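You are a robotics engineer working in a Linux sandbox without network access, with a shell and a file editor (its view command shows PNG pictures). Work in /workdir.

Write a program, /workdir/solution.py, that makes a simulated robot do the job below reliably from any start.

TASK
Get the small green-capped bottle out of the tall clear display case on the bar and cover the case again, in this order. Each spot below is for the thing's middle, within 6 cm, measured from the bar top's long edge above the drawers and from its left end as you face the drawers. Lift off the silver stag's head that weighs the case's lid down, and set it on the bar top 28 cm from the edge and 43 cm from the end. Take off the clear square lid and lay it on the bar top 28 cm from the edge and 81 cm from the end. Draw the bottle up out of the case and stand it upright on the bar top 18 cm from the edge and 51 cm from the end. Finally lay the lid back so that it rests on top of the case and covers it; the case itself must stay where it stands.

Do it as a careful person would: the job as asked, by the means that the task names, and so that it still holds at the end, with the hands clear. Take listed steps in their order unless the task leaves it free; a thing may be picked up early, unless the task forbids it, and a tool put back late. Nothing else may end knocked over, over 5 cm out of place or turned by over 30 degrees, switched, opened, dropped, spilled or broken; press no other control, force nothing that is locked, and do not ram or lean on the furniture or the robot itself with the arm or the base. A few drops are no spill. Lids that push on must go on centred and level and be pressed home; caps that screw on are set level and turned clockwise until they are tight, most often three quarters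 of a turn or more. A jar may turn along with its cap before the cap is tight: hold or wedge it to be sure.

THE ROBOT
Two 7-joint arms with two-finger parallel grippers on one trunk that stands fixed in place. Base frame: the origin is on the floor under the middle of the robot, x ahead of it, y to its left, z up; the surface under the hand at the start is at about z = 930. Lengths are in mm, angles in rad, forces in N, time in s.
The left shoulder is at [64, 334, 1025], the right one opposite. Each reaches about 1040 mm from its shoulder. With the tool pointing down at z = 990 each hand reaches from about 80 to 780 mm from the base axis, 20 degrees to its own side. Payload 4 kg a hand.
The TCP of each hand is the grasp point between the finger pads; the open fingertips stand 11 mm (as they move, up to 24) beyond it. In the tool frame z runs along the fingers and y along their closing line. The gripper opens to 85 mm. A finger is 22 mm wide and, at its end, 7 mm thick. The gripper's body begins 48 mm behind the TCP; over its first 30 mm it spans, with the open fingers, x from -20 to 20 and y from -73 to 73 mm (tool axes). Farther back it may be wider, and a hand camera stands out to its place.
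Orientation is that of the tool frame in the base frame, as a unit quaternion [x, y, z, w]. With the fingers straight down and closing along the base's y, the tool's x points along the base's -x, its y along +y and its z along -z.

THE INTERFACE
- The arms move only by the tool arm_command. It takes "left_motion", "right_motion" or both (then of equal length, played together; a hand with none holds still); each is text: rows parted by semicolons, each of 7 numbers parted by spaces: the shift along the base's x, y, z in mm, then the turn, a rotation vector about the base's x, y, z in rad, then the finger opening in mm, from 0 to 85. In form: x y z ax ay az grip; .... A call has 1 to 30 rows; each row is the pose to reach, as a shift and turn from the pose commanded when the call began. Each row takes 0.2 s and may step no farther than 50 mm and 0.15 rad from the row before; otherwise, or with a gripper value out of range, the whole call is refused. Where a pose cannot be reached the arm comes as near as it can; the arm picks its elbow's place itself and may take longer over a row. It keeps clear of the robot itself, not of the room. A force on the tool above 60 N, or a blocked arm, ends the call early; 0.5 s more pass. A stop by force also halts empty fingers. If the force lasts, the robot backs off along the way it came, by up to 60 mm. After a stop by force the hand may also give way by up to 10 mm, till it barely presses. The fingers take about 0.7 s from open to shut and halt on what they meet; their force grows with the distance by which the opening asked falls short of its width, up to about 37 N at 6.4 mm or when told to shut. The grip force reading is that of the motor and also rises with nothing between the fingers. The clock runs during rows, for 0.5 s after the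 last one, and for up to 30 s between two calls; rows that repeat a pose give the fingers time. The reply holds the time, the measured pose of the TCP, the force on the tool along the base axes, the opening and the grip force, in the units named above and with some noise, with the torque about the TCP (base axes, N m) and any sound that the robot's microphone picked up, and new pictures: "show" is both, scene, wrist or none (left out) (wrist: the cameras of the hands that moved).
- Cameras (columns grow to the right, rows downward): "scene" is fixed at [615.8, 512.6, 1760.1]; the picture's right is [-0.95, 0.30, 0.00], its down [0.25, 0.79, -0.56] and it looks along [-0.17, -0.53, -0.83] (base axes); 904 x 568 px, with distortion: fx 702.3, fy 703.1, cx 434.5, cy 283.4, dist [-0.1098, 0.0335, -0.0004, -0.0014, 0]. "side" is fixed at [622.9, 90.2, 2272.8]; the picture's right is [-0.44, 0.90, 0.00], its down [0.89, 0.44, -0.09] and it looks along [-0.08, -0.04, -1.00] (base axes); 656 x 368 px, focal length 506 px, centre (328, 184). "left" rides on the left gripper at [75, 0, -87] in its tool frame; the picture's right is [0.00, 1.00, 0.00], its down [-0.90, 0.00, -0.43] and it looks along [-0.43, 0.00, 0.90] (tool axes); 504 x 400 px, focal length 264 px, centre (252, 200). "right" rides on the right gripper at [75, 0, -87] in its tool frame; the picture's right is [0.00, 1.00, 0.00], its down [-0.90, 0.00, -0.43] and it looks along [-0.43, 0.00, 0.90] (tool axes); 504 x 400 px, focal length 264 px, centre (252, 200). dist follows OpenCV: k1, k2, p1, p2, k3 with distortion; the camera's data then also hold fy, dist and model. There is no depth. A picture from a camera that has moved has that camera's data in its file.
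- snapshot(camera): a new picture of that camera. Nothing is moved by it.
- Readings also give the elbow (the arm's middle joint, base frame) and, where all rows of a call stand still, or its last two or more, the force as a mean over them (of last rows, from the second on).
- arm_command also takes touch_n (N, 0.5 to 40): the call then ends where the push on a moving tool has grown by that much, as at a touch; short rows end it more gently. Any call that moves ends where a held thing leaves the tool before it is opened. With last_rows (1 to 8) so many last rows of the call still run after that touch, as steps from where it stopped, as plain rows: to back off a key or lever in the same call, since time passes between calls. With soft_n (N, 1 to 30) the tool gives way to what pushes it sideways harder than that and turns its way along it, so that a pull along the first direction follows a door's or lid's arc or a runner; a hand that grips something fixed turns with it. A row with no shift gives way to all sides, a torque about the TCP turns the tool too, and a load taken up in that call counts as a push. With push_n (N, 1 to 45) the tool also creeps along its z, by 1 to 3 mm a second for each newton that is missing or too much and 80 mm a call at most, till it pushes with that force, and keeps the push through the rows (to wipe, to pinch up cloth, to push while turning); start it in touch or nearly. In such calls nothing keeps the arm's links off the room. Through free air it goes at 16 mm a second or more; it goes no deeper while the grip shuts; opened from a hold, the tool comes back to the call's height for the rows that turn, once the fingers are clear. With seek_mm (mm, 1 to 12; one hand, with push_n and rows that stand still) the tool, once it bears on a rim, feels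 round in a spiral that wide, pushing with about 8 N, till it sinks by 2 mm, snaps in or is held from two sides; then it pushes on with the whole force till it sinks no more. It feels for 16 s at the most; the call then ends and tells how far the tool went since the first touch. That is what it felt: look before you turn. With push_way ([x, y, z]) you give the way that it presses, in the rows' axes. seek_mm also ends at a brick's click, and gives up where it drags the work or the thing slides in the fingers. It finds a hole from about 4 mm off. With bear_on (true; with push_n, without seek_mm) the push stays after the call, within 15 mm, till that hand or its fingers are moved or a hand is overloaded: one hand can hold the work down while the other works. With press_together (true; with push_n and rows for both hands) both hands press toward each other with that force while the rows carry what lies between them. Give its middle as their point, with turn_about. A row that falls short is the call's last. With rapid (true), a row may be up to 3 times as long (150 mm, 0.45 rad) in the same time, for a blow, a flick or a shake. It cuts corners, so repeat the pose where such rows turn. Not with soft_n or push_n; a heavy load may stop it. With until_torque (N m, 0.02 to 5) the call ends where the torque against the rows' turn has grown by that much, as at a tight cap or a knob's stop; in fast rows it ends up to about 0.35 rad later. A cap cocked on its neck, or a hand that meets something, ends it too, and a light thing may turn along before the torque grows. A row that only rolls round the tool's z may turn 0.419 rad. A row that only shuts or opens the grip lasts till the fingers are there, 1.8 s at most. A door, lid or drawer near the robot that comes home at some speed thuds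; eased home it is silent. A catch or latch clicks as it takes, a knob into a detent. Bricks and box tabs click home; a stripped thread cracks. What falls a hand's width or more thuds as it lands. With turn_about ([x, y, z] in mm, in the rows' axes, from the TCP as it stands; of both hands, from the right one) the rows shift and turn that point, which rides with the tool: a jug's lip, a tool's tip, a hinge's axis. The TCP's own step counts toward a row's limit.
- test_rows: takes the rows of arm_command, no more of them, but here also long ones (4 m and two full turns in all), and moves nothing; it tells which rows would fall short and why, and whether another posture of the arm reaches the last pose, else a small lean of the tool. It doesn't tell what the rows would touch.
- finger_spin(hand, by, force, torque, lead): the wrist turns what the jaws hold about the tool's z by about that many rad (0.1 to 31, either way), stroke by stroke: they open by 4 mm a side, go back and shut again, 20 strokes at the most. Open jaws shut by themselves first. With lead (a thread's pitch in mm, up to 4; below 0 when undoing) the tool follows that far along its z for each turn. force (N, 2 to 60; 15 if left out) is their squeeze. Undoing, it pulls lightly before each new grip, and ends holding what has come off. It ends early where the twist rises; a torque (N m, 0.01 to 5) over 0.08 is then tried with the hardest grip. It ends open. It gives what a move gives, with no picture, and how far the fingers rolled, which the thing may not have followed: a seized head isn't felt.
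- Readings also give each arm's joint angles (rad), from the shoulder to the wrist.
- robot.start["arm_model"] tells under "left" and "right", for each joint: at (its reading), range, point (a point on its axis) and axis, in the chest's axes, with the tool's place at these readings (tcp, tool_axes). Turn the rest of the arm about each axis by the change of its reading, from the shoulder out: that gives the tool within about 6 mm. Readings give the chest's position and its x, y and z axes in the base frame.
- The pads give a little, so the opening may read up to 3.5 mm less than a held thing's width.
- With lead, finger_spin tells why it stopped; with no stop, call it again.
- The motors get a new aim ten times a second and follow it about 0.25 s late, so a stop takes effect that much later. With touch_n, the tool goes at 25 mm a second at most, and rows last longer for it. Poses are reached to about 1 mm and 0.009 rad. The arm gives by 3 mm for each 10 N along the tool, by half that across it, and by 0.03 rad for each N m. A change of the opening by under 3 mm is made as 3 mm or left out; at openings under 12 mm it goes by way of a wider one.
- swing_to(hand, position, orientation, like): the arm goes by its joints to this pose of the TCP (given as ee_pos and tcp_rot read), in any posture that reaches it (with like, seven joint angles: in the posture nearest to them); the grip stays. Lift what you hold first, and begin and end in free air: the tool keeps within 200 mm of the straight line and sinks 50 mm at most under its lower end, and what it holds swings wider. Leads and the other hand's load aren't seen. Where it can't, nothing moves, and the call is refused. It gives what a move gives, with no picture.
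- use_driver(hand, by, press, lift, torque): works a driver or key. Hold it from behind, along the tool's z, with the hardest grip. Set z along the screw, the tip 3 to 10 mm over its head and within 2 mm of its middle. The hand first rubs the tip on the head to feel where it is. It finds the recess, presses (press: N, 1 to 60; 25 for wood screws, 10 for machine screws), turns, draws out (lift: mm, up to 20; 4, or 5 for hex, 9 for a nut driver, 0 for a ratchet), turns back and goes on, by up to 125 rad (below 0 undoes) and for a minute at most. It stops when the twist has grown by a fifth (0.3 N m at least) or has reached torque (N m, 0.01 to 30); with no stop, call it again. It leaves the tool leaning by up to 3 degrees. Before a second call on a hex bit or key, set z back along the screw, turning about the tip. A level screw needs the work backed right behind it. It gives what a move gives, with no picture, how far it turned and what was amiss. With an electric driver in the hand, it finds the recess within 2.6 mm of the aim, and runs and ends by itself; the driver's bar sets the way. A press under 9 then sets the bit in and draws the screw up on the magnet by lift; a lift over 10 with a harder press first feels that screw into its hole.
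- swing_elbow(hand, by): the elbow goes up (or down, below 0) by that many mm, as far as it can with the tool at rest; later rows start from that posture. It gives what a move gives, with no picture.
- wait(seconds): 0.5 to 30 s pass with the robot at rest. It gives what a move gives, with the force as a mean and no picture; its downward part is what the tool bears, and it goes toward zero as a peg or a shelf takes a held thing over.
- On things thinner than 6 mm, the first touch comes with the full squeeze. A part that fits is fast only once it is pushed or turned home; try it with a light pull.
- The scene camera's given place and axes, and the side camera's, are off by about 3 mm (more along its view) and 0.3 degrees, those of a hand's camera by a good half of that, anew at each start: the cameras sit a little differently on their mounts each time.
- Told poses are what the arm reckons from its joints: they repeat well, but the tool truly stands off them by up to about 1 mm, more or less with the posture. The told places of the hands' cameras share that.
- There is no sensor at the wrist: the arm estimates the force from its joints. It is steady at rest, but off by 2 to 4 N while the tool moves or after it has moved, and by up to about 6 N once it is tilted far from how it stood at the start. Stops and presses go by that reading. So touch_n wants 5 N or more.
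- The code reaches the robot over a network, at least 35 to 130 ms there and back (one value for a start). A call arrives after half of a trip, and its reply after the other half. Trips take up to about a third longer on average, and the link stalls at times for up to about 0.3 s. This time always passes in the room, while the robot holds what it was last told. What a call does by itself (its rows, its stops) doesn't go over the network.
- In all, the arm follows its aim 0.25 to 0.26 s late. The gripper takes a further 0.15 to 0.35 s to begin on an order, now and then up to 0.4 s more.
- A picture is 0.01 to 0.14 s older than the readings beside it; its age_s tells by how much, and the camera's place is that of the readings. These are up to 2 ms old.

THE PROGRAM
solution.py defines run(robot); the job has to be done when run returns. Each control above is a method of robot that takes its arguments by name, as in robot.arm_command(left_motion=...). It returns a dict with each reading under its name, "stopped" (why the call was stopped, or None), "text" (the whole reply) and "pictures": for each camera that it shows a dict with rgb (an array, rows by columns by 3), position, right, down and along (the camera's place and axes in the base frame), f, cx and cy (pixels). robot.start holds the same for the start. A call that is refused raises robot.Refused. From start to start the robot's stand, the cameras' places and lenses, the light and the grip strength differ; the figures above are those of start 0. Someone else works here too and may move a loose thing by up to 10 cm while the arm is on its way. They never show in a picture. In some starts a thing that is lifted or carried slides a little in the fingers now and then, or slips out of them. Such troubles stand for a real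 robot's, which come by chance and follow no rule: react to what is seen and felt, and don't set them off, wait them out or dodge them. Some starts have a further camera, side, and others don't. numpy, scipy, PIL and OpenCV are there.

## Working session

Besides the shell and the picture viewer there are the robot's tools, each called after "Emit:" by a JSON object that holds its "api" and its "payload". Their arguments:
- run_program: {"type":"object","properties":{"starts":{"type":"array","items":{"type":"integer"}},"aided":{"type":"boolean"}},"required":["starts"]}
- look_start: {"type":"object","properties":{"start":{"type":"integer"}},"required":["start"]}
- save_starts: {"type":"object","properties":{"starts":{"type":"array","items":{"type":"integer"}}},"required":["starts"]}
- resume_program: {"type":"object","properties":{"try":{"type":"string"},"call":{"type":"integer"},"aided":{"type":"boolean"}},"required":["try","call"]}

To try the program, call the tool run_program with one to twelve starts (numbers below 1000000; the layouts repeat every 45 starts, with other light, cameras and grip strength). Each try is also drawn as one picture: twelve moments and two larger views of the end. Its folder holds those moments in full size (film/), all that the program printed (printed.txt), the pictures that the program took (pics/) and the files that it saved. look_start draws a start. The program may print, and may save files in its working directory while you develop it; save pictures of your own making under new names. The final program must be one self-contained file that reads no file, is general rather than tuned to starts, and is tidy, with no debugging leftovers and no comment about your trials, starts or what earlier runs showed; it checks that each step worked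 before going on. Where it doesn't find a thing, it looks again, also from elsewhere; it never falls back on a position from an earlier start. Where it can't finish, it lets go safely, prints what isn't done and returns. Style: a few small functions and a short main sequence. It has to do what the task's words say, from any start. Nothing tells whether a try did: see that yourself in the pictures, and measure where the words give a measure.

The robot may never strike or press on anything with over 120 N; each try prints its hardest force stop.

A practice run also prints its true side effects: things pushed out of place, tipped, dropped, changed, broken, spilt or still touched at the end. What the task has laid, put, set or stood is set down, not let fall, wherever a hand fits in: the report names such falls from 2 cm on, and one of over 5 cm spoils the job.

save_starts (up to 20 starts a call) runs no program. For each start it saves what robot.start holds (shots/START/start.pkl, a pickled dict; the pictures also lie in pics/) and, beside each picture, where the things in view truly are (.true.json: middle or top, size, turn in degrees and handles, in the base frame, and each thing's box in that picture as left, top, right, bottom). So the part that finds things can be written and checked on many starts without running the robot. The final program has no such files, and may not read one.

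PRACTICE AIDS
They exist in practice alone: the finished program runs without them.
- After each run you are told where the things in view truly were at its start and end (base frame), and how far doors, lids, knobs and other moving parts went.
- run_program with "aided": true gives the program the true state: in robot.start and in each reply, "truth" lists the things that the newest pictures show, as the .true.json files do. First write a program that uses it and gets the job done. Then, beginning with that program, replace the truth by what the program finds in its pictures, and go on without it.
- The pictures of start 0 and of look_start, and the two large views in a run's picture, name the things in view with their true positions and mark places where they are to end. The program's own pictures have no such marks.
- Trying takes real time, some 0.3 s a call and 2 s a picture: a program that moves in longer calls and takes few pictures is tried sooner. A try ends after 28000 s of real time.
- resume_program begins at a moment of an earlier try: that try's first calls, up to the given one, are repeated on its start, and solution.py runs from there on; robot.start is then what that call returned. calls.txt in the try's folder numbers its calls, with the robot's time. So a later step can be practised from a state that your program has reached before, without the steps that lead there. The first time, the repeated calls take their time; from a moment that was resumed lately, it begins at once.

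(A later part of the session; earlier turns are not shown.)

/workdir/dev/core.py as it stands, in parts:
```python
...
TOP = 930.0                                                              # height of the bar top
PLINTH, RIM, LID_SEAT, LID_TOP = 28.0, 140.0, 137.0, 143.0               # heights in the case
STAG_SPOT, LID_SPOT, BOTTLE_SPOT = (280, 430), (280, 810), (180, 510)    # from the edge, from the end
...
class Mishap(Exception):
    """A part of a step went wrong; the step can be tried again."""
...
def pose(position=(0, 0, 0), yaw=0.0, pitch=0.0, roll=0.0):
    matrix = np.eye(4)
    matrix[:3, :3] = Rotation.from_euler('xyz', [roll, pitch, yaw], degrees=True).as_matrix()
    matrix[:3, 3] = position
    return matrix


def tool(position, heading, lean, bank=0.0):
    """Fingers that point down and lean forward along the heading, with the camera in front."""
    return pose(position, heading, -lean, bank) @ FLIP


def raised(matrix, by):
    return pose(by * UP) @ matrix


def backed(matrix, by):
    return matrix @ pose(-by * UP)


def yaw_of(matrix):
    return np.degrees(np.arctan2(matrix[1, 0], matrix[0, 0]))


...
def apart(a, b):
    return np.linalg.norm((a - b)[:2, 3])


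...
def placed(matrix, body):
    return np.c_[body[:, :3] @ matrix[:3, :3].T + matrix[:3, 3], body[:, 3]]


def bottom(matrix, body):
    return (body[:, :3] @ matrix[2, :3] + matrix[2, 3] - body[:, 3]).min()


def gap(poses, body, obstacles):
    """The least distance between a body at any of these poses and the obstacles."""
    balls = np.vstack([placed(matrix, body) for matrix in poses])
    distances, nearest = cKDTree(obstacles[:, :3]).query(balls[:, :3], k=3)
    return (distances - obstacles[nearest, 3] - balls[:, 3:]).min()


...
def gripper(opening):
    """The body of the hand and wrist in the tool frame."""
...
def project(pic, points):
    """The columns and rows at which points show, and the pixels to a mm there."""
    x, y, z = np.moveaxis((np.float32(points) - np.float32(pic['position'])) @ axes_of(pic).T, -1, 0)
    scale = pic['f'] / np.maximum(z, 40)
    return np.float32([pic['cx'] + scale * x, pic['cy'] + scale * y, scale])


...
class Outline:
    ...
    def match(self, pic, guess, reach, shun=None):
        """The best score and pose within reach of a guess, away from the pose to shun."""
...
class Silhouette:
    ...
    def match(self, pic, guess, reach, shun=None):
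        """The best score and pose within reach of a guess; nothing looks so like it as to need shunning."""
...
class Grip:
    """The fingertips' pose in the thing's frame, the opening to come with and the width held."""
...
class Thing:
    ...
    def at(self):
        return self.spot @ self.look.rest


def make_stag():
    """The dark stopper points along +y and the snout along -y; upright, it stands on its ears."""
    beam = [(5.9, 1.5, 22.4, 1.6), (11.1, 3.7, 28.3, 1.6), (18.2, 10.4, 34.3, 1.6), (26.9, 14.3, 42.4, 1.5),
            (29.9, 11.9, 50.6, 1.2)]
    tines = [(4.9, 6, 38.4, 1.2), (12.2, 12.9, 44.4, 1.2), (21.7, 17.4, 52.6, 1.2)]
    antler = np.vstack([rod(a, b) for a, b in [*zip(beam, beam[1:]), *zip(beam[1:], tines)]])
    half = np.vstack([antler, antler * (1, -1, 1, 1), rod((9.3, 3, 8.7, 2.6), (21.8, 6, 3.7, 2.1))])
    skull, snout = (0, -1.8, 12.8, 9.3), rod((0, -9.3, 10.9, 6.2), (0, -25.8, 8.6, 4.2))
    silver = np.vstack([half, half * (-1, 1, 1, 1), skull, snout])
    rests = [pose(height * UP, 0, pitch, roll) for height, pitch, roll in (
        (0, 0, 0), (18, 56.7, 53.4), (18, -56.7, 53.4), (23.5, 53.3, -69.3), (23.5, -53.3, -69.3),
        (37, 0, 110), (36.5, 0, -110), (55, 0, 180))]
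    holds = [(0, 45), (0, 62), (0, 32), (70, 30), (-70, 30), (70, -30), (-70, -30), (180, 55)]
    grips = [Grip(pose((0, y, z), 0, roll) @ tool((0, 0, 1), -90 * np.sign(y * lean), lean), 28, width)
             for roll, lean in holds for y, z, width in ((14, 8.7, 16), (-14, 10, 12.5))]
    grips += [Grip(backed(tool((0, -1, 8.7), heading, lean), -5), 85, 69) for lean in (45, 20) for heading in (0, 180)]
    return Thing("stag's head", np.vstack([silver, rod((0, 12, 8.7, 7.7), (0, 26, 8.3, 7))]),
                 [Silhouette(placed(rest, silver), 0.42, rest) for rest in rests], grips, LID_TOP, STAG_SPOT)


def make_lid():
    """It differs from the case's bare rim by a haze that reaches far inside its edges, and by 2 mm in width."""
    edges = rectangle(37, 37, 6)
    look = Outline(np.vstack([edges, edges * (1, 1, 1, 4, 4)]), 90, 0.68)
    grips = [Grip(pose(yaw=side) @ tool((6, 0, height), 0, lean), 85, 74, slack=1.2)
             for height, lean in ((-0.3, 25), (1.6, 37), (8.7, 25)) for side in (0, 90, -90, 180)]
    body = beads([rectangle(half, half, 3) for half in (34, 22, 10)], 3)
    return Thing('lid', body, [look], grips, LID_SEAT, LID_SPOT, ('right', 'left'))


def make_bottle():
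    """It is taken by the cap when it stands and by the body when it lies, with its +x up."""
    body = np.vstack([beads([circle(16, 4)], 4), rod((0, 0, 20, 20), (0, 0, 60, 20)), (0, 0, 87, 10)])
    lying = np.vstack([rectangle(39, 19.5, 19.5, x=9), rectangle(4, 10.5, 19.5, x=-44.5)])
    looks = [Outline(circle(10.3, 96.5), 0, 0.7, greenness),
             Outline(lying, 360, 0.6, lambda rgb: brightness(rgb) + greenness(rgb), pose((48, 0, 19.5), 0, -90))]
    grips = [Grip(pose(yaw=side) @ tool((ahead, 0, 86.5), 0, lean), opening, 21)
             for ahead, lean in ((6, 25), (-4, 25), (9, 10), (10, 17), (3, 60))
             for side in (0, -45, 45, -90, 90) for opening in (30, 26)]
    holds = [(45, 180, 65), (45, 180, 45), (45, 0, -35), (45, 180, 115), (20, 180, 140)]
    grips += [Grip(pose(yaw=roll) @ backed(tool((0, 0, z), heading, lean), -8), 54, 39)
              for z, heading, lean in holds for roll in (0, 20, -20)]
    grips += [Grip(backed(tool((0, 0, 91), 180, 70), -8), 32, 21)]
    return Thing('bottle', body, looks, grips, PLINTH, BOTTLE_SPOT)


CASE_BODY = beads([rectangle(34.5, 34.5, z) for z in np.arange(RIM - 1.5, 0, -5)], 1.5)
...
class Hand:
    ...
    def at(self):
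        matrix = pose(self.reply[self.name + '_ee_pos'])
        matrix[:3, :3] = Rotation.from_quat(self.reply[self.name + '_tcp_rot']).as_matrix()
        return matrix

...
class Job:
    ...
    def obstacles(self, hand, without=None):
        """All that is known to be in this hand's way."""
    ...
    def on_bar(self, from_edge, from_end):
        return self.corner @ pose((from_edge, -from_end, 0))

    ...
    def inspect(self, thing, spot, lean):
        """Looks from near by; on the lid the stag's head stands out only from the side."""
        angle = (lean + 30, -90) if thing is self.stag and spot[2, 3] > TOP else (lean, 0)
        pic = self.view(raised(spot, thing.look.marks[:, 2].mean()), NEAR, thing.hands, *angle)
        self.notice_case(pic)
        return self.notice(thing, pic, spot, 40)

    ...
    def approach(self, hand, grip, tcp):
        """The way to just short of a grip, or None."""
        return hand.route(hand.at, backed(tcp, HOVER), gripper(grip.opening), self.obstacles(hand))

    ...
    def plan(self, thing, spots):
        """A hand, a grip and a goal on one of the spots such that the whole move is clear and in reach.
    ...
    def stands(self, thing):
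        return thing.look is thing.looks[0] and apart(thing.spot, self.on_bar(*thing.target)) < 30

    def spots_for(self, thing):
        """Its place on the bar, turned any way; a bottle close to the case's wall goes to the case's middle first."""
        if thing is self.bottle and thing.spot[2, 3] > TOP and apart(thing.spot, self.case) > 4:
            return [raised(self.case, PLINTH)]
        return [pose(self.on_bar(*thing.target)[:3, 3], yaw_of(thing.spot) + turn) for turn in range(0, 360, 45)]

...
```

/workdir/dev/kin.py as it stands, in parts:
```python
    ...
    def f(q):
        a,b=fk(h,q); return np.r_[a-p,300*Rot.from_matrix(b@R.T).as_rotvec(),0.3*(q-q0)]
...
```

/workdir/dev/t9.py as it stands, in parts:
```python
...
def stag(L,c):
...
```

View /workdir/v/a.png

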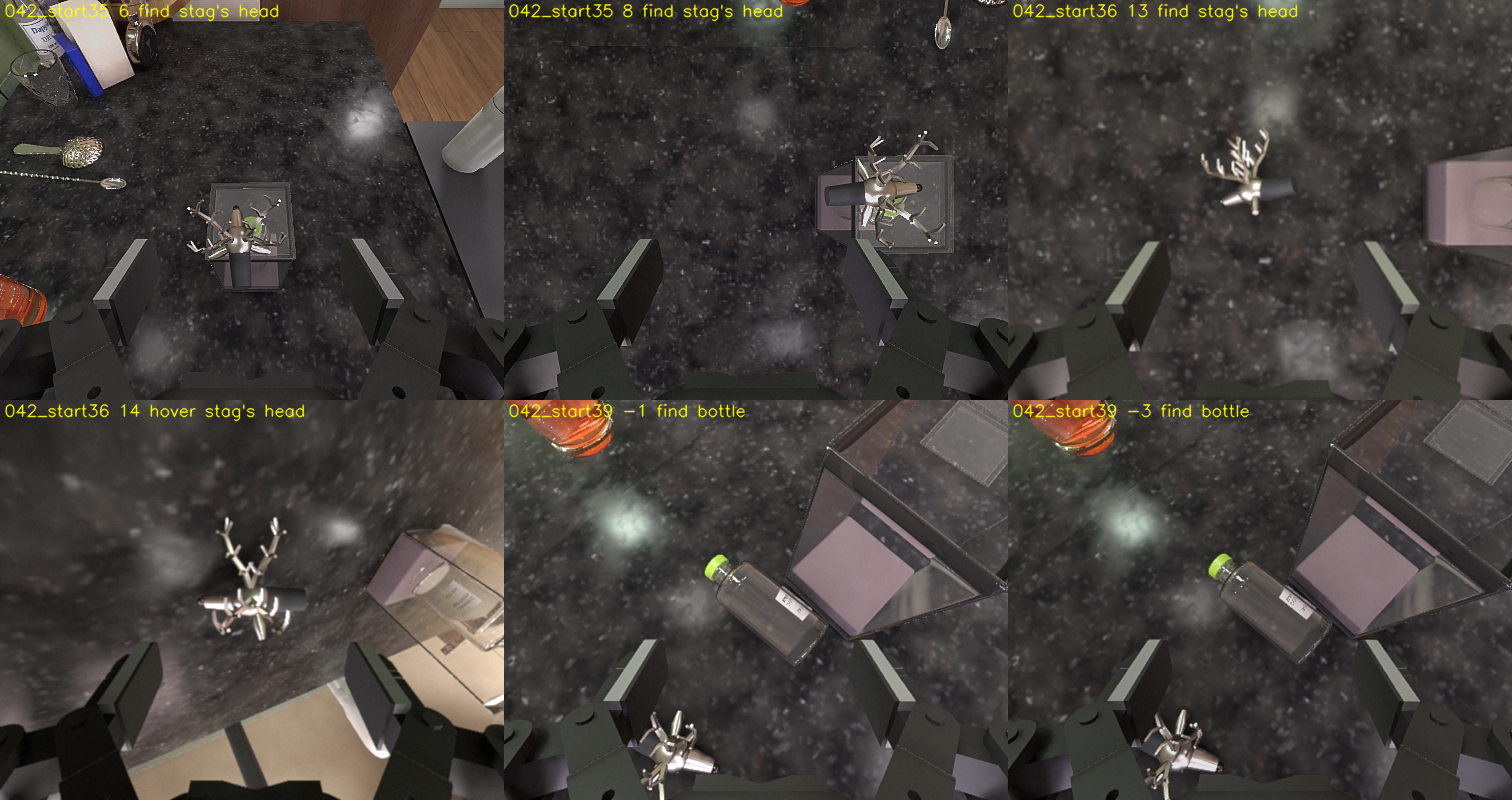

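```bash
cd /workdir; ls dev; for f in ev4 chk; do echo "#### $f"; cat dev/$f.py | cut -c1-220; done; grep "rest z0 \|pic " runs/042_start35/log.txt | grep -B1 "z1073" | cut -c1-120
```

```text
aim.pkl
aim.py
carve.py
chk.py
core.py
core_v1.py
core_v2.py
core_v3.py
crop.py
drop.py
drops.py
ev1.py
ev2.py
ev3.py
ev4.py
fit2.pkl
fit2.py
fitstag.py
kin.py
lib.py
lib2.py
lib3.py
lib4.py
mk.sh
offc.py
ov.py
pics.py
probe.py
prof.py
rect.py
rel.py
room.py
rubtest.py
seats.py
seektest.py
stag.py
stagmodel.pkl
t1.py
t2.py
t3.py
t4.py
t5.py
t6.py
t7.py
t8.py
t9.py
tipped.py
trace.py
tri.py
views.py
vision.py
#### ev4
import pickle,glob,sys,time
sys.path.insert(0,'dev'); sys.path.insert(0,'.')
import core
from core import *
np.set_printoptions(precision=2,suppress=True,linewidth=200)
TH=dict(stag=make_stag(),lid=make_lid(),bottle=make_bottle())
N=dict(stag='stag head pourer',lid='display case lid',case='clear display case',bottle='green-capped bottle')
def cases(which,first=19):
    for run in sorted(glob.glob('runs/0[1-9][0-9]_*')):
        if int(run[5:8])<first: continue
        try: D=pickle.load(open(run+'/data.pkl','rb'))
        except Exception: continue
        for i,e in enumerate(D):
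            t=e['truth'].get(N[which]); pic=e['pic']; lb=e['label']
            if not t or 'align' in lb: continue
            c=np.array(t['centre']); u,v,sc=project(pic,c); d=np.linalg.norm(pic['position']-c); down=pic['along'][2]<-0.93
            if abs(u-252)>110 or not -110<v-200<60 or d>430 or c[2]<900: continue
            home=c[2]>dict(stag=1000,lid=1000,bottle=990)[which]
            if which=='stag' and home and 6<t['tilt']<30: continue
            if which!='stag' and home and e['truth'][N['stag']]['centre'][2]>1000: continue
            if which=='bottle' and home and e['truth'][N['lid']]['centre'][2]>1000: continue
            yield ' '.join(['tipped' if t['tilt']>30 else 'up','home' if home else 'bar','far' if d>300 else 'hover' if 'pick' in lb or 'hover' in lb else 'near','down' if down else 'slant']),run[5:]+':%d'%i,pic,t,TOP+TH
if __name__=='__main__':
    which=sys.argv[1]; th=TH[which]; res={}; rng=np.random.default_rng(0); t0=time.time(); n=0
    for k,tag,pic,t,z,e in cases(which,int(sys.argv[3]) if len(sys.argv)>3 else 19):
        if len(sys.argv)>2 and sys.argv[2] not in k: continue
        far='far' in k and 'bar' in k
        g=pose(np.r_[np.array(t['centre'][:2])+rng.uniform(-1,1,2)*(80 if far else 15),z])
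        F=[l.match(pic,g,130 if far else 35) for l in th.looks]; S=np.array([f[0]-l.enough for f,l in zip(F,th.looks)]); b=int(S.argmax()); at=F[b][1]@th.looks[b].rest; n+=1
        c=dict(stag=[0,-1,26,1],lid=[0,0,3,1],bottle=[0,0,46.5,1])[which]; err=(at@c)[:3]-t['centre']; dy=wrap(yaw_of(at)-t['yaw'],90 if which=='lid' else 360)
        if which=='bottle':
            cap=np.array(e['truth']['green bottle cap']['centre'])-t['centre']; dy=wrap(np.degrees(np.arctan2(at[1,2],at[0,2])-np.arctan2(cap[1],cap[0]))) if 'tipped' in k else 0
        res.setdefault(k,[]).append((tag,np.r_[err[:2],dy,b,F[b][0],np.sort(S)[-2] if len(S)>1 else -1,S[b]]))
    print('%.2fs per picture'%((time.time()-t0)/n))
    for k,v in sorted(res.items()):
        A=np.array([x[1] for x in v]); print('%-22s'%k,len(A),'med',np.median(A,0)[:5],'sd',A.std(0)[:3],'min s %.2f 2nd over %.2f'%(A[:,4].min(),A[:,5].max()),'looks',np.bincount(A[:,3].astype(int)))
        for r,a in [x for x in v if np.abs(x[1][:3]).max()>7 or x[1][6]<0.03][:4]: print('       ',r,a)
#### chk
import sys; sys.path.insert(0,'dev')
from core import *
np.set_printoptions(precision=1,suppress=True,linewidth=200)
st,lid,bo=make_stag(),make_lid(),make_bottle()
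print('rest bottoms',[round(bottom(l.rest,st.body),1) for l in st.looks])
for i,g in enumerate(st.grips):
    way=[backed(g.tcp,d) for d in range(0,50,4)]
    thin=st.body[st.body[:,3]<3]
    print(i,g.width,'self open %.1f shut %.1f'%(gap(way,gripper(g.opening),st.body),gap([g.tcp],gripper(g.width),thin)),' floor',np.array([bottom(l.rest@g.tcp,gripper(g.width)) for l in st.looks]), 'open',np.array([botto
for i,g in enumerate(bo.grips):
    way=[backed(g.tcp,d) for d in range(0,50,4)]
    print(i,'self %.1f'%gap(way,gripper(g.opening),bo.body),'floor',np.array([bottom(l.rest@g.tcp,gripper(g.width)) for l in bo.looks]),'case',np.array([gap([pose((*o,PLINTH))@g.tcp,pose((*o,PLINTH))@backed(g.tcp,25)],gr
for g in lid.grips[::4]: print('lid',bottom(g.tcp,gripper(g.width)),gap([raised(g.tcp,LID_SEAT)],gripper(85),CASE_BODY))
  33.1    pic 4 call 21
  33.1      match n227 r35 z1073 rest z0 -> 0.53 [603.7  -0.3] y0.3 (0.1s)
  39.1    pic 5 call 26
  39.1      match n227 r35 z1073 rest z0 -> 0.47 [603.6   0.1] y0.3 (0.2s)
  59.1    pic 6 call 38
  59.1      match n227 r35 z1073 rest z0 -> 0.37 [611.4  26.9] y7.3 (0.2s)
--
 156.0    pic 19 call 85
 156.0      match n227 r35 z1073 rest z0 -> 0.42 [611.2  27.8] y6.3 (0.1s)
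--
 166.6    pic 21 call 91
 166.6      match n227 r35 z1073 rest z0 -> 0.40 [609.9  30.1] y7.3 (0.2s)
```

```bash
cd /workdir; cat > dev/ev5.py <<'EOF'
import pickle,glob,sys,time,os
sys.path.insert(0,'dev')
from core import *
np.set_printoptions(precision=2,suppress=True,linewidth=200)
st=make_stag()
if not os.path.exists('dev/ev5.pkl'):
    A=[]
    for run in sorted(glob.glob('runs/0[1-9][0-9]_*')):
        if int(run[5:8])<19: continue
        try: D=pickle.load(open(run+'/data.pkl','rb'))
        except Exception: continue
        for i,e in enumerate(D):
            T=e['truth']; t=T.get('stag head pourer'); c=T.get('clear display case'); l=T.get('display case lid'); pic=e['pic']
            if not(t and c and l) or 'stag' not in e['label'] or l['centre'][2]<1000: continue
            top=np.array([*c['centre'][:2],1090]); u,v,sc=project(pic,top); d=np.linalg.norm(pic['position']-top)
            if abs(u-252)>90 or not -110<v-200<70 or d>290: continue
            A.append(dict(tag=run[5:]+':%d'%i,pic=pic,t=t,c=c,label=e['label']))
    pickle.dump(A,open('dev/ev5.pkl','wb'))
A=pickle.load(open('dev/ev5.pkl','rb'))
res={}
for a in A:
    t=a['t']; home=t['centre'][2]>1000
    if home and t['tilt']>6: continue
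    F=[l.match(a['pic'],pose((*a['c']['centre'][:2],TOP+LID_TOP)),35) for l in (st.looks if not home else st.looks[:1])]
    k=('home ' if home else 'away ')+('hover' if 'hover' in a['label'] or 'pick' in a['label'] else 'down' if a['pic']['along'][2]<-0.93 else 'slant')
    ok=np.linalg.norm(F[0][1][:2,3]-t['centre'][:2])<6
    res.setdefault(k,[]).append((F[0][0],max(f[0] for f in F),ok,a['tag']))
for k,v in sorted(res.items()):
    v.sort(); print(k,len(v),'look0',np.array([x[0] for x in v])[np.unique(np.r_[0:min(6,len(v)),len(v)//2,-1])],'any max %.2f'%max(x[1] for x in v),'wrong',[x[3] for x in v if not x[2]][:4] if 'home' in k else '')
EOF
timeout 570 python dev/ev5.py; sed -n 1,60p dev/kin.py | cut -c1-200
```

```text
away slant 23 look0 [0.2  0.15 0.15 0.15 0.16 0.16 0.16 0.16] any max 0.24 wrong 
home down 1 look0 [0.45 0.45] any max 0.45 wrong []
home hover 70 look0 [0.6  0.19 0.2  0.24 0.34 0.43 0.43 0.54] any max 0.60 wrong ['028_start28:5', '028_start29:5']
home slant 87 look0 [0.67 0.37 0.37 0.38 0.39 0.42 0.42 0.56] any max 0.67 wrong []
import numpy as np,pickle,sys
from scipy.spatial.transform import Rotation as Rot
from scipy.optimize import least_squares
sys.path.insert(0,'dev')
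from lib import tool
st=pickle.load(open('shots/0/start.pkl','rb'))
def fk(h,q):
    m=st['arm_model'][h]; R=np.eye(3); t=np.zeros(3)
    for a,p,ax,qi in zip(m['at'],m['point'],m['axis'],q):
        r=Rot.from_rotvec(np.array(ax)/np.linalg.norm(ax)*(qi-a)).as_matrix(); p=np.array(p)
        t=t+R@(p-r@p); R=R@r
    return R@np.array(m['tcp'])+t+np.array(st['chest position']), R@np.array(m['tool_axes']).T
def ik(h,p,R,q0=None):
    m=st['arm_model'][h]; rg=np.array(m['range']); q0=np.array(m['at']) if q0 is None else q0
    def f(q):
        a,b=fk(h,q); return np.r_[a-p,300*Rot.from_matrix(b@R.T).as_rotvec(),0.3*(q-q0)]
    r=least_squares(f,np.clip(q0,rg[:,0]+1e-3,rg[:,1]-1e-3),bounds=(rg[:,0],rg[:,1]))
    return r.x,np.linalg.norm(r.fun[:6])
if __name__=='__main__':
  np.set_printoptions(precision=2,suppress=True,linewidth=150)
  for h in('left','right'):
    for c in([650,50],[650,0],[600,-50],[550,0],[750,0],[650,-100]):
        for z in(1060,1120,1190):
            for p in range(0,60,3):
                q,e=ik(h,np.array([*c,z]),tool(0,np.radians(p)))
                if e<0.5 and q[3]>0.3: break
            print(h,c,z,'pitch',p,q)
```

```bash
cd /workdir; cat > dev/cover.py <<'EOF'

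# ======== planning coverage (dev only)
import time as _time
def _scenes(job,kind,n,seed):
    rng=np.random.default_rng(seed); c=job.case; out=[]
    th={'b':job.bottle,'s':job.stag,'l':job.lid}[kind[0]]
    others=[placed(c,CASE_BODY)]+[placed(t.at,t.body) for t in (job.stag,job.lid,job.bottle) if t is not th]
    others=np.vstack(others)
    while len(out)<n:
        look=th.looks[0]
        if kind=='bwall':
            look=th.looks[1]; spot=c@pose(yaw=rng.choice([90,180,90,180,0,-90]))@pose((55.5+rng.uniform(0,14),rng.uniform(-55,55),0),rng.choice([90,-90])+rng.normal(0,8))
        elif kind=='bfree':
            look=th.looks[1]; spot=pose(c[:3,3]+(rng.normal(-60,70),rng.normal(70,70),0),rng.uniform(-180,180))
        elif kind=='bup': spot=pose(c[:3,3]+(rng.normal(-50,40),rng.normal(55,40),0),0)
        elif kind=='sfree':
            look=th.looks[rng.choice(8,p=[.4,.15,.15,.05,.05,.07,.07,.06])]; spot=pose(c[:3,3]+(rng.normal(0,90),rng.normal(190,90),0),rng.uniform(-180,180))
        elif kind=='lwall': spot=pose(c[:3,3]+(rng.normal(0,25),-73-rng.uniform(0,40),0),rng.normal(0,12))
        if gap([spot@look.rest],th.body,others)<0 or (np.linalg.inv(job.corner)@spot)[0,3]<20 or apart(spot,c)<50: continue
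        out.append((spot,look))
    return th,out
def _stage(job,kind):
    c=job.case
    for t in (job.stag,job.lid,job.bottle): t.spot,t.look=raised(c,t.home),t.looks[0]
    if kind[0]!='s': job.stag.spot=job.on_bar(*STAG_SPOT)
    if kind[0]=='b': job.lid.spot=job.on_bar(*LID_SPOT)
def coverage(job,kind,n,seed=0,show=4):
    _stage(job,kind); th,sc=_scenes(job,kind,n,seed); used={}; bad=[]; moves=[]; t0=_time.time()
    for spot,look in sc:
        th.spot,th.look=spot,look; seq=[]
        try:
            for _ in range(5):
                hand,grip,goal=job.plan(th,job.spots_for(th)); seq.append(th.grips.index(grip))
                th.look=min(th.looks,key=lambda l:np.linalg.norm(l.rest[2,:3]-goal[2,:3])); th.spot=goal@np.linalg.inv(th.look.rest)
                if job.stands(th): break
            else: raise Mishap('loop')
            moves.append(len(seq))
            for g in seq: used[g]=used.get(g,0)+1
        except Mishap as m: bad.append('(%d,%d y%d L%d%s)'%(*(spot-job.case)[:2,3],yaw_of(spot),th.looks.index(look),' after %s'%seq if seq else ''))
    print(kind,'%d/%d'%(len(moves),n),'moves',np.bincount(moves)[1:],'%.0fs'%(_time.time()-t0),'grips',dict(sorted(used.items())),'\n   bad',' '.join(bad[:show]),flush=True)
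class _Fake:
    Refused=KeyError
    start={}
    def test_rows(self,**k): return {'text':''}
def fake_job(x,y):
    for n,s in(('left',1),('right',-1)):
        p=tool((400,340*s,1190),0,25); _Fake.start[n+'_ee_pos']=p[:3,3]; _Fake.start[n+'_tcp_rot']=Rotation.from_matrix(p[:3,:3]).as_quat()
    job=Job(_Fake()); job.case=pose((x,y,TOP)); job.corner=pose((x-279,y+613,TOP)); return job
EOF
cat > dev/cov.py <<'EOF'
import sys
exec(open('dev/core.py').read()+open('dev/cover.py').read())
if len(sys.argv)>3: exec(sys.argv[3])
for kind in sys.argv[1].split(','):
    for c in((650,0),(600,-50)): coverage(fake_job(*c),kind,int(sys.argv[2]),c[0],7)
EOF
export OMP_NUM_THREADS=1; (timeout 550 python dev/cov.py bwall,bfree,bup 25 > /tmp/a.txt 2>&1 &  timeout 550 python dev/cov.py lwall,sfree 25 > /tmp/b.txt 2>&1; wait); cat /tmp/a.txt /tmp/b.txt
```

```text
bwall 14/25 moves [4 5 5] 25s grips {50: 9, 51: 1, 59: 6, 62: 3, 63: 1, 64: 3, 65: 6} 
   bad (30,-63 y0 L1) (7,-65 y177 L1) (47,60 y-4 L1) (40,-65 y-5 L1) (47,65 y172 L1) (7,60 y7 L1) (69,49 y82 L1)
bwall 17/25 moves [ 4 10  3] 14s grips {50: 9, 52: 5, 59: 4, 60: 1, 61: 1, 62: 7, 63: 2, 64: 1, 65: 3} 
   bad (12,68 y13 L1) (68,0 y90 L1) (38,58 y165 L1) (48,-57 y-168 L1) (63,-19 y100 L1) (-61,-12 y-88 L1) (-4,-58 y-170 L1)
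bfree 22/25 moves [15  6  1] 6s grips {50: 14, 51: 4, 52: 4, 59: 7, 60: 1} 
   bad (9,87 y-152 L1) (134,59 y12 L1) (25,76 y29 L1)
bfree 24/25 moves [18  6] 7s grips {50: 16, 51: 4, 52: 4, 59: 2, 60: 2, 61: 1, 62: 1} 
   bad (16,74 y-160 L1)
bup 25/25 moves [25] 2s grips {0: 24, 2: 1} 
   bad 
bup 25/25 moves [25] 1s grips {0: 21, 2: 4} 
   bad 
lwall 17/25 moves [17] 2s grips {1: 4, 4: 3, 5: 10} 
   bad (23,-96 y-2 L0) (14,-89 y7 L0) (-1,-99 y10 L0) (-17,-84 y8 L0) (23,-90 y11 L0) (35,-81 y24 L0) (69,-98 y4 L0)
lwall 20/25 moves [20] 2s grips {1: 12, 5: 8} 
   bad (50,-94 y13 L0) (65,-79 y4 L0) (53,-79 y6 L0) (18,-95 y17 L0) (25,-86 y15 L0)
sfree 22/25 moves [20  1  1] 6s grips {0: 11, 1: 5, 2: 1, 6: 1, 15: 2, 16: 2, 17: 3} 
   bad (152,173 y55 L1) (20,67 y-110 L4 after [15]) (22,94 y-81 L1 after [9])
sfree 23/25 moves [20  2  0  1] 6s grips {0: 10, 1: 5, 2: 2, 7: 1, 14: 1, 15: 3, 16: 3, 17: 3} 
   bad (-80,182 y-90 L3 after [8]) (260,204 y35 L5)
```

```bash
cd /workdir; cp dev/core.py dev/core_v4.py; python - <<'EOF'
p='dev/core.py'
s=open(p).read()
def rep(x,y):
    global s
    assert s.count(x)==1,x
    s=s.replace(x,y)
# stag: no end-to-end grips
rep("""    grips += [Grip(backed(tool((0, -1, 8.7), heading, lean), -5), 85, 69) for lean in (45, 20) for heading in (0, 180)]
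""","")
# lid
rep("""    grips = [Grip(pose(yaw=side) @ tool((6, 0, height), 0, lean), 85, 74, slack=1.2)
             for height, lean in ((-0.3, 25), (1.6, 37), (8.7, 25)) for side in (0, 90, -90, 180)]
""","""    holds = [(6, -0.3, 25), (6, 1.6, 37), (6, 8.7, 25), (-12, 3.5, 52), (12, -0.3, -25)]
    grips = [Grip(pose(yaw=side) @ tool((ahead, 0, height), 0, lean), 85, 74, slack=1.2)
             for ahead, height, lean in holds for side in (0, 90, -90, 180)]
""")
# bottle
rep("""    holds = [(45, 180, 65), (45, 180, 45), (45, 0, -35), (45, 180, 115), (20, 180, 140)]
    grips += [Grip(pose(yaw=roll) @ backed(tool((0, 0, z), heading, lean), -8), 54, 39)
              for z, heading, lean in holds for roll in (0, 20, -20)]
    grips += [Grip(backed(tool((0, 0, 91), 180, 70), -8), 32, 21)]
""","""    holds = [(45, 180, 65), (45, 180, 45), (45, 0, -35), (45, 180, 115), (20, 180, 140), (12, 180, 115), (12, 0, -110)]
    grips += [Grip(pose(yaw=roll) @ backed(tool((0, 0, z), heading, lean), -8), 54, 39)
              for z, heading, lean in holds for roll in (0, 20, -20)]
    grips += [Grip(pose(yaw=roll) @ backed(tool((0, 0, 92), heading, lean), -7), 29, 21)
              for heading, lean in ((180, 70), (0, -80), (180, 45), (0, -105)) for roll in (0, 35, -35)]
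""")
open(p,'w').write(s)
EOF
export OMP_NUM_THREADS=1; (timeout 550 python dev/cov.py bwall,bfree 40 > /tmp/a.txt 2>&1 &  timeout 550 python dev/cov.py lwall,sfree 40 > /tmp/b.txt 2>&1; wait); cat /tmp/a.txt /tmp/b.txt
```

```text
bwall 38/40 moves [27  8  3] 21s grips {50: 6, 51: 2, 52: 2, 59: 3, 62: 3, 64: 2, 66: 2, 70: 2, 71: 6, 72: 6, 73: 7, 75: 3, 76: 1, 78: 4, 79: 1, 81: 1, 82: 1} 
   bad (47,65 y172 L1) (22,60 y10 L1)
bwall 38/40 moves [22 13  3] 21s grips {50: 14, 51: 1, 52: 1, 59: 3, 62: 7, 65: 1, 67: 1, 70: 1, 71: 4, 72: 8, 73: 6, 75: 2, 76: 1, 78: 1, 81: 1, 82: 5} 
   bad (46,64 y15 L1) (26,-67 y-16 L1)
bfree 38/40 moves [34  4] 10s grips {50: 19, 51: 5, 52: 4, 59: 2, 60: 1, 61: 1, 72: 4, 73: 1, 75: 3, 76: 1, 79: 1} 
   bad (9,87 y-152 L1) (25,76 y29 L1)
bfree 38/40 moves [35  3] 14s grips {50: 17, 51: 5, 52: 5, 61: 1, 62: 1, 71: 1, 72: 2, 73: 2, 75: 6, 81: 1} 
   bad (16,74 y-160 L1) (4,93 y-139 L1)
lwall 38/40 moves [38] 3s grips {0: 2, 1: 7, 4: 1, 5: 16, 12: 10, 13: 2} 
   bad (69,-98 y4 L0) (7,-83 y8 L0)
lwall 40/40 moves [40] 2s grips {0: 2, 1: 19, 5: 14, 12: 3, 13: 2} 
   bad 
sfree 31/40 moves [24  3  3  1] 9s grips {0: 18, 1: 9, 2: 1, 4: 3, 6: 1, 7: 1, 8: 2, 9: 3, 14: 1, 15: 4} 
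   bad (152,173 y55 L1) (20,67 y-110 L4 after [15]) (22,94 y-81 L1 after [9]) (-49,271 y-156 L2 after [7]) (102,183 y-11 L0) (151,371 y161 L5 after [6, 7]) (78,83 y-25 L0)
sfree 31/40 moves [24  5  1  1] 5s grips {0: 19, 1: 9, 2: 3, 7: 2, 8: 3, 9: 1, 14: 1, 15: 3} 
   bad (-7,123 y137 L0) (-80,182 y-90 L3 after [8]) (48,79 y144 L0) (260,204 y35 L5) (42,108 y124 L0) (45,104 y-18 L0) (-81,256 y-80 L6 after [13])
```

```bash
cd /workdir; cat > dev/chk2.py <<'EOF'
import sys; sys.path.insert(0,'dev')
from core import *
np.set_printoptions(precision=0,suppress=True,linewidth=220)
st=make_stag(); thin=st.body[st.body[:,3]<3]
leans=(-45,-30,-15,15,30,45,60,75)
for y,z,w in ((14,8.7,16),(19,8.6,15),(-14,10,12.5)):
    print('y',y,'leans',leans)
    for roll in (0,15,30,45,60,70,90,110,135,160,180):
        out=[]
        for lean in leans:
            g=Grip(pose((0,y,z),0,roll)@tool((0,0,1),-90*np.sign(y*lean),lean),28,w)
            a=gap([backed(g.tcp,d) for d in range(0,50,4)],gripper(28),st.body); b=gap([g.tcp],gripper(w),thin)
            out.append('%4.0f/%-3.0f'%(a,b))
        print('%4d'%roll,' '.join(out))
EOF
python dev/chk2.py
```

```text
y 14 leans (-45, -30, -15, 15, 30, 45, 60, 75)
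   0    6/6      2/3     -7/-3    -7/-3     2/3      6/6      7/7      7/7  
  15    4/3      1/1     -4/-6    -4/-6     1/1      4/3      5/5      6/7  
  30    0/1     -2/-1    -4/-3    -4/-3    -2/-1     0/1      2/3      5/5  
  45   -1/-0    -2/-2    -3/-5    -3/-5    -2/-2    -1/-0     1/2      4/4  
  60    3/1      1/0     -6/-5    -6/-5     1/0      3/1      4/2      6/4  
  70    4/2      2/1     -4/-1    -4/-1     2/1      4/2      5/3      7/5  
  90    2/4      0/2     -1/0     -1/0      0/2      2/4      3/6      5/8  
 110    4/5      3/4      0/3      0/3      3/4      4/5      6/6      7/8  
 135    5/1      4/-0     1/-2     1/-2     4/-0     5/1      6/3      7/5  
 160   -1/0     -2/-2    -3/-3    -3/-3    -2/-2    -1/0      1/2      4/4  
 180    2/3     -0/1     -3/-1    -3/-1    -0/1      2/3      4/5      5/7  
y 19 leans (-45, -30, -15, 15, 30, 45, 60, 75)
   0    7/9      6/6     -2/-1    -2/-1     6/6      7/9      7/11     7/12 
  15    7/7      5/5      1/-1     1/-1     5/5      7/7      7/9      7/11 
  30    5/5      2/3      1/2      1/2      2/3      5/5      7/8      7/10 
  45    4/5      3/3      0/-1     0/-1     3/3      4/5      6/7      7/9  
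  60    6/5      5/4     -1/0     -1/0      5/4      6/5      7/7      7/9  
  70    7/6      6/5      1/3      1/3      6/5      7/6      7/8      7/10 
  90    6/8      5/7      3/5      3/5      5/7      6/8      7/10     7/12 
 110    7/8      6/7      4/6      4/6      6/7      7/8      7/10     7/11 
 135    7/5      7/4      5/3      5/3      7/4      7/5      7/7      7/9  
 160    4/5      2/3      1/2      1/2      2/3      4/5      6/7      7/9  
 180    5/7      3/5      1/3      1/3      3/5      5/7      7/9      7/11 
y -14 leans (-45, -30, -15, 15, 30, 45, 60, 75)
   0    5/4      1/4     -8/-2    -8/-2     1/4      5/4      8/6      9/8  
  15    3/3      1/2     -4/-6    -4/-6     1/2      3/3      4/5      5/7  
  30    1/3     -0/1     -1/-1    -1/-1    -0/1      1/3      3/5      5/8  
  45    2/5      1/3     -3/-6    -3/-6     1/3      2/5      4/7      6/9  
  60    5/4      2/3     -5/-4    -5/-4     2/3      5/4      6/5      8/8  
  70    4/3      1/2     -4/1     -4/1      1/2      4/3      5/5      7/7  
  90    1/4      0/2     -1/1     -1/1      0/2      1/4      3/6      5/8  
 110    3/7      2/5     -0/3     -0/3      2/5      3/7      5/9      6/10 
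 135    9/7      9/6      7/4      7/4      9/6      9/7      9/10     9/11 
 160    9/7      8/5      6/4      6/4      8/5      9/7      9/10     9/12 
 180    9/9      8/6      6/4      6/4      8/6      9/9      9/11     9/13 
```

```bash
cd /workdir; cat > /tmp/ov.py <<'EOF'
_ms=make_stag
def make_stag():
    s=_ms()
    s.grips=[Grip(pose((0, y, z), 0, roll) @ tool((0, 0, 1), -90 * np.sign(y * lean), lean), 28, width) for roll, lean in H for y, z, width in ((14, 8.7, 16), (-14, 10, 12.5))]
    return s
EOF
export OMP_NUM_THREADS=1
B="[(0, 45), (0, 62), (0, 32), (70, 30), (-70, 30), (70, -30), (-70, -30), (180, 55)]"
(timeout 280 python dev/cov.py sfree 60 "H=$B+[(22,45),(-22,45)];exec(open('/tmp/ov.py').read())" > /tmp/a.txt 2>&1 & timeout 280 python dev/cov.py sfree 60 "H=$B+[(22,45),(-22,45),(50,50),(-50,50),(50,-50),(-50,-50),(115,30),(-115,30),(115,-30),(-115,-30)];exec(open('/tmp/ov.py').read())" > /tmp/b.txt 2>&1; wait); cat /tmp/a.txt /tmp/b.txt
```

```text
sfree 49/60 moves [40  5  3  1] 13s grips {0: 24, 1: 17, 2: 1, 4: 5, 6: 2, 7: 2, 8: 2, 9: 3, 14: 1, 15: 4, 17: 1, 18: 1} 
   bad (152,173 y55 L1) (20,67 y-110 L4 after [15]) (22,94 y-81 L1 after [9]) (-49,271 y-156 L2 after [7]) (102,183 y-11 L0) (151,371 y161 L5 after [6, 7]) (78,83 y-25 L0)
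sfree 53/60 moves [42  7  3  1] 10s grips {0: 29, 1: 14, 2: 3, 3: 1, 5: 1, 7: 6, 8: 5, 9: 1, 14: 1, 15: 3, 16: 2, 18: 2, 19: 1} 
   bad (-80,182 y-90 L3 after [8]) (48,79 y144 L0) (260,204 y35 L5) (42,108 y124 L0) (-81,256 y-80 L6 after [13]) (104,120 y-160 L2 after [7]) (63,79 y-9 L1)
sfree 58/60 moves [40 10  6  1  1] 19s grips {0: 33, 1: 15, 2: 5, 4: 3, 15: 1, 17: 1, 18: 1, 21: 3, 23: 7, 28: 3, 29: 1, 30: 10, 32: 4} 
   bad (102,183 y-11 L0) (78,83 y-25 L0)
sfree 57/60 moves [42  8  5  2] 22s grips {0: 30, 1: 13, 2: 7, 3: 1, 5: 1, 16: 2, 18: 2, 19: 1, 21: 2, 23: 4, 28: 4, 29: 2, 30: 8, 31: 2, 34: 2} 
   bad (48,79 y144 L0) (260,204 y35 L5) (42,108 y124 L0)
```

```bash
cd /workdir; cat > /tmp/dbg.py <<'EOF'
exec(open('dev/core.py').read()+open('dev/cover.py').read())
H=[(0, 45), (0, 62), (0, 32),(22,45),(-22,45),(15,32),(-15,32),(-30,32),(-22,25)]
exec(open('/tmp/ov.py').read())
np.set_printoptions(precision=1,suppress=True,linewidth=200)
job=fake_job(650,0); _stage(job,'s'); th=job.stag; h=job.hands['left']
for sp in (pose((752,183,TOP),-11),pose((728,83,TOP),-25)):
  th.spot=sp; ob=job.obstacles(h); ob=ob[ob[:,2]>TOP]
  for i,g in enumerate(th.grips):
    t=th.at@g.tcp; short=TOP-min(bottom(t,gripper(o)) for o in(g.width,g.opening)); t=raised(t,max(short,0))
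    print(H[i//2],g.width,'short %.1f room %.1f'%(short,gap([t,backed(t,25)],gripper(28),ob)),'reach %.0f %.0f'%tuple(np.linalg.norm(backed(t,309.5+b)[:3,3]-(64,334,1025)) for b in (0,50)),'app',job.approach(h,g,t) is not None)
EOF
python /tmp/dbg.py
```

```text
(0, 45) 16 short -2.0 room 6.7 reach 757 777 app True
(0, 45) 12.5 short -3.3 room -14.6 reach 769 789 app False
(0, 62) 16 short 0.1 room 5.1 reach 766 787 app False
(0, 62) 12.5 short -1.2 room -27.8 reach 780 802 app False
(0, 32) 16 short -3.8 room 2.6 reach 752 771 app True
(0, 32) 12.5 short -5.1 room 1.8 reach 761 781 app True
(22, 45) 16 short 3.9 room -56.0 reach 839 867 app False
(22, 45) 12.5 short 2.6 room -0.0 reach 849 879 app True
(-22, 45) 16 short 3.9 room -0.1 reach 672 681 app True
(-22, 45) 12.5 short 2.6 room -47.0 reach 685 695 app False
(15, 32) 16 short 0.1 room -30.3 reach 819 846 app False
(15, 32) 12.5 short -1.2 room 1.1 reach 828 855 app True
(-15, 32) 16 short 0.1 room 1.7 reach 681 691 app True
(-15, 32) 12.5 short -1.2 room -1.9 reach 691 702 app True
(-30, 32) 16 short 4.3 room -1.3 reach 611 611 app True
(-30, 32) 12.5 short 2.9 room -3.2 reach 621 623 app False
(-22, 25) 16 short 1.1 room -0.1 reach 637 641 app True
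(-22, 25) 12.5 short -0.2 room 0.4 reach 646 651 app True
(0, 45) 16 short -2.0 room -21.2 reach 785 807 app False
(0, 45) 12.5 short -3.3 room -45.6 reach 751 769 app False
(0, 62) 16 short 0.1 room -42.8 reach 799 822 app False
(0, 62) 12.5 short -1.2 room -39.7 reach 757 775 app False
(0, 32) 16 short -3.8 room 2.6 reach 775 796 app True
(0, 32) 12.5 short -5.1 room -38.6 reach 749 766 app False
(22, 45) 16 short 3.9 room -64.3 reach 864 895 app False
(22, 45) 12.5 short 2.6 room -19.5 reach 833 860 app False
(-22, 45) 16 short 3.9 room -0.1 reach 703 715 app True
(-22, 45) 12.5 short 2.6 room -47.9 reach 664 671 app False
(15, 32) 16 short 0.1 room -42.2 reach 841 869 app False
(15, 32) 12.5 short -1.2 room -19.9 reach 816 842 app False
(-15, 32) 16 short 0.1 room 1.7 reach 706 717 app True
(-15, 32) 12.5 short -1.2 room -42.0 reach 676 685 app False
(-30, 32) 16 short 4.3 room -1.3 reach 638 640 app True
(-30, 32) 12.5 short 2.9 room -51.5 reach 605 603 app False
(-22, 25) 16 short 1.1 room -0.1 reach 660 665 app True
(-22, 25) 12.5 short -0.2 room -41.4 reach 634 637 app False
```

```bash
cd /workdir; python - <<'EOF'
p='dev/cover.py'
s=open(p).read()
s=s.replace("""            for _ in range(5):
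                hand,grip""","""            for _ in range(5):
                if isinstance(job.hands['left'].robot,_Fake): job.inspect(th,th.spot,25)
                hand,grip""")
s=s.replace("""    def test_rows(self,**k): return {'text':''}
""","""    def test_rows(self,**k): return {'text':''}
def _fgo(self,*way):
    p=way[-1]; self.reply={self.name+'_ee_pos':p[:3,3],self.name+'_tcp_rot':Rotation.from_matrix(p[:3,:3]).as_quat()}
""")
s=s.replace("""def fake_job(x,y):
""","""def fake_job(x,y):
    Hand.go=_fgo; Hand.fingers=lambda s,o:None; Hand.picture=lambda s:None
""")
open(p,'w').write(s)
EOF
export OMP_NUM_THREADS=1
B="[(0, 45), (0, 62), (0, 32), (70, 30), (-70, 30), (70, -30), (-70, -30), (180, 55)]"
(timeout 280 python dev/cov.py sfree 80 "H=$B+[(18,42),(-18,42),(50,50),(-50,50),(115,30),(-115,30)];exec(open('/tmp/ov.py').read())" > /tmp/a.txt 2>&1 & timeout 280 python dev/cov.py sfree 80 "H=$B+[(18,42),(-18,42),(50,50),(-50,50),(50,-50),(-50,-50),(115,30),(-115,30),(115,-30),(-115,-30)];exec(open('/tmp/ov.py').read())" > /tmp/b.txt 2>&1; wait); cat /tmp/a.txt /tmp/b.txt;  (timeout 250 python dev/cov.py bwall,bfree 40 > /tmp/a.txt 2>&1 &  timeout 250 python dev/cov.py lwall,sfree 80 > /tmp/b.txt 2>&1; wait); cat /tmp/a.txt /tmp/b.txt
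```

```text
sfree 79/80 moves [55 14  8  2] 26s grips {0: 48, 1: 20, 2: 4, 4: 3, 6: 1, 15: 2, 17: 1, 18: 3, 19: 1, 21: 7, 23: 5, 24: 6, 26: 14} 
   bad (78,83 y-25 L0)
sfree 78/80 moves [60  9  6  3] 26s grips {0: 47, 1: 18, 2: 4, 3: 1, 5: 2, 12: 1, 16: 2, 17: 2, 18: 2, 21: 2, 23: 5, 24: 7, 25: 2, 26: 10, 27: 3} 
   bad (260,204 y35 L5) (42,108 y124 L0)
sfree 79/80 moves [55 14  8  2] 27s grips {0: 47, 1: 20, 2: 5, 4: 3, 15: 2, 17: 1, 18: 3, 19: 1, 21: 3, 23: 5, 28: 6, 30: 12, 32: 5, 34: 2} 
   bad (78,83 y-25 L0)
sfree 78/80 moves [60 10  5  3] 35s grips {0: 47, 1: 18, 2: 4, 3: 1, 5: 2, 16: 2, 17: 2, 18: 2, 21: 2, 23: 4, 28: 5, 29: 2, 30: 9, 31: 3, 34: 4} 
   bad (260,204 y35 L5) (42,108 y124 L0)
Traceback (most recent call last):
  File "/workdir/dev/cov.py", line 5, in <module>
    for c in((650,0),(600,-50)): coverage(fake_job(*c),kind,int(sys.argv[2]),c[0],7)
                                 ~~~~~~~~^^^^^^^^^^^^^^^^^^^^^^^^^^^^^^^^^^^^^^^^^^^
  File "<string>", line 812, in coverage
  File "<string>", line 627, in plan
  File "<string>", line 503, in hands_for
  File "<string>", line 496, in park
  File "<string>", line 435, in back_off
  File "<string>", line 825, in _fgo
IndexError: tuple index out of range
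lwall 79/80 moves [79] 6s grips {0: 5, 1: 41, 5: 32, 12: 1} 
   bad (33,-77 y15 L0)
lwall 80/80 moves [80] 5s grips {0: 6, 1: 41, 5: 33} 
   bad 
sfree 72/80 moves [50 11  9  2] 24s grips {0: 44, 1: 21, 2: 4, 4: 4, 6: 6, 7: 3, 8: 11, 9: 5, 10: 3, 12: 1, 14: 1, 15: 4} 
   bad (152,173 y55 L1) (102,183 y-11 L0) (78,83 y-25 L0) (66,372 y-177 L0) (38,82 y-14 L0) (119,146 y114 L2) (236,232 y-28 L0)
sfree 68/80 moves [55  7  5  1] 17s grips {0: 43, 1: 19, 2: 3, 3: 1, 5: 2, 6: 1, 7: 6, 8: 4, 9: 2, 10: 1, 12: 1, 13: 1, 14: 1, 15: 3} 
   bad (-7,123 y137 L0) (-80,182 y-90 L3 after [8]) (48,79 y144 L0) (260,204 y35 L5) (42,108 y124 L0) (-81,256 y-80 L6 after [9]) (104,120 y-160 L2 after [7])
```

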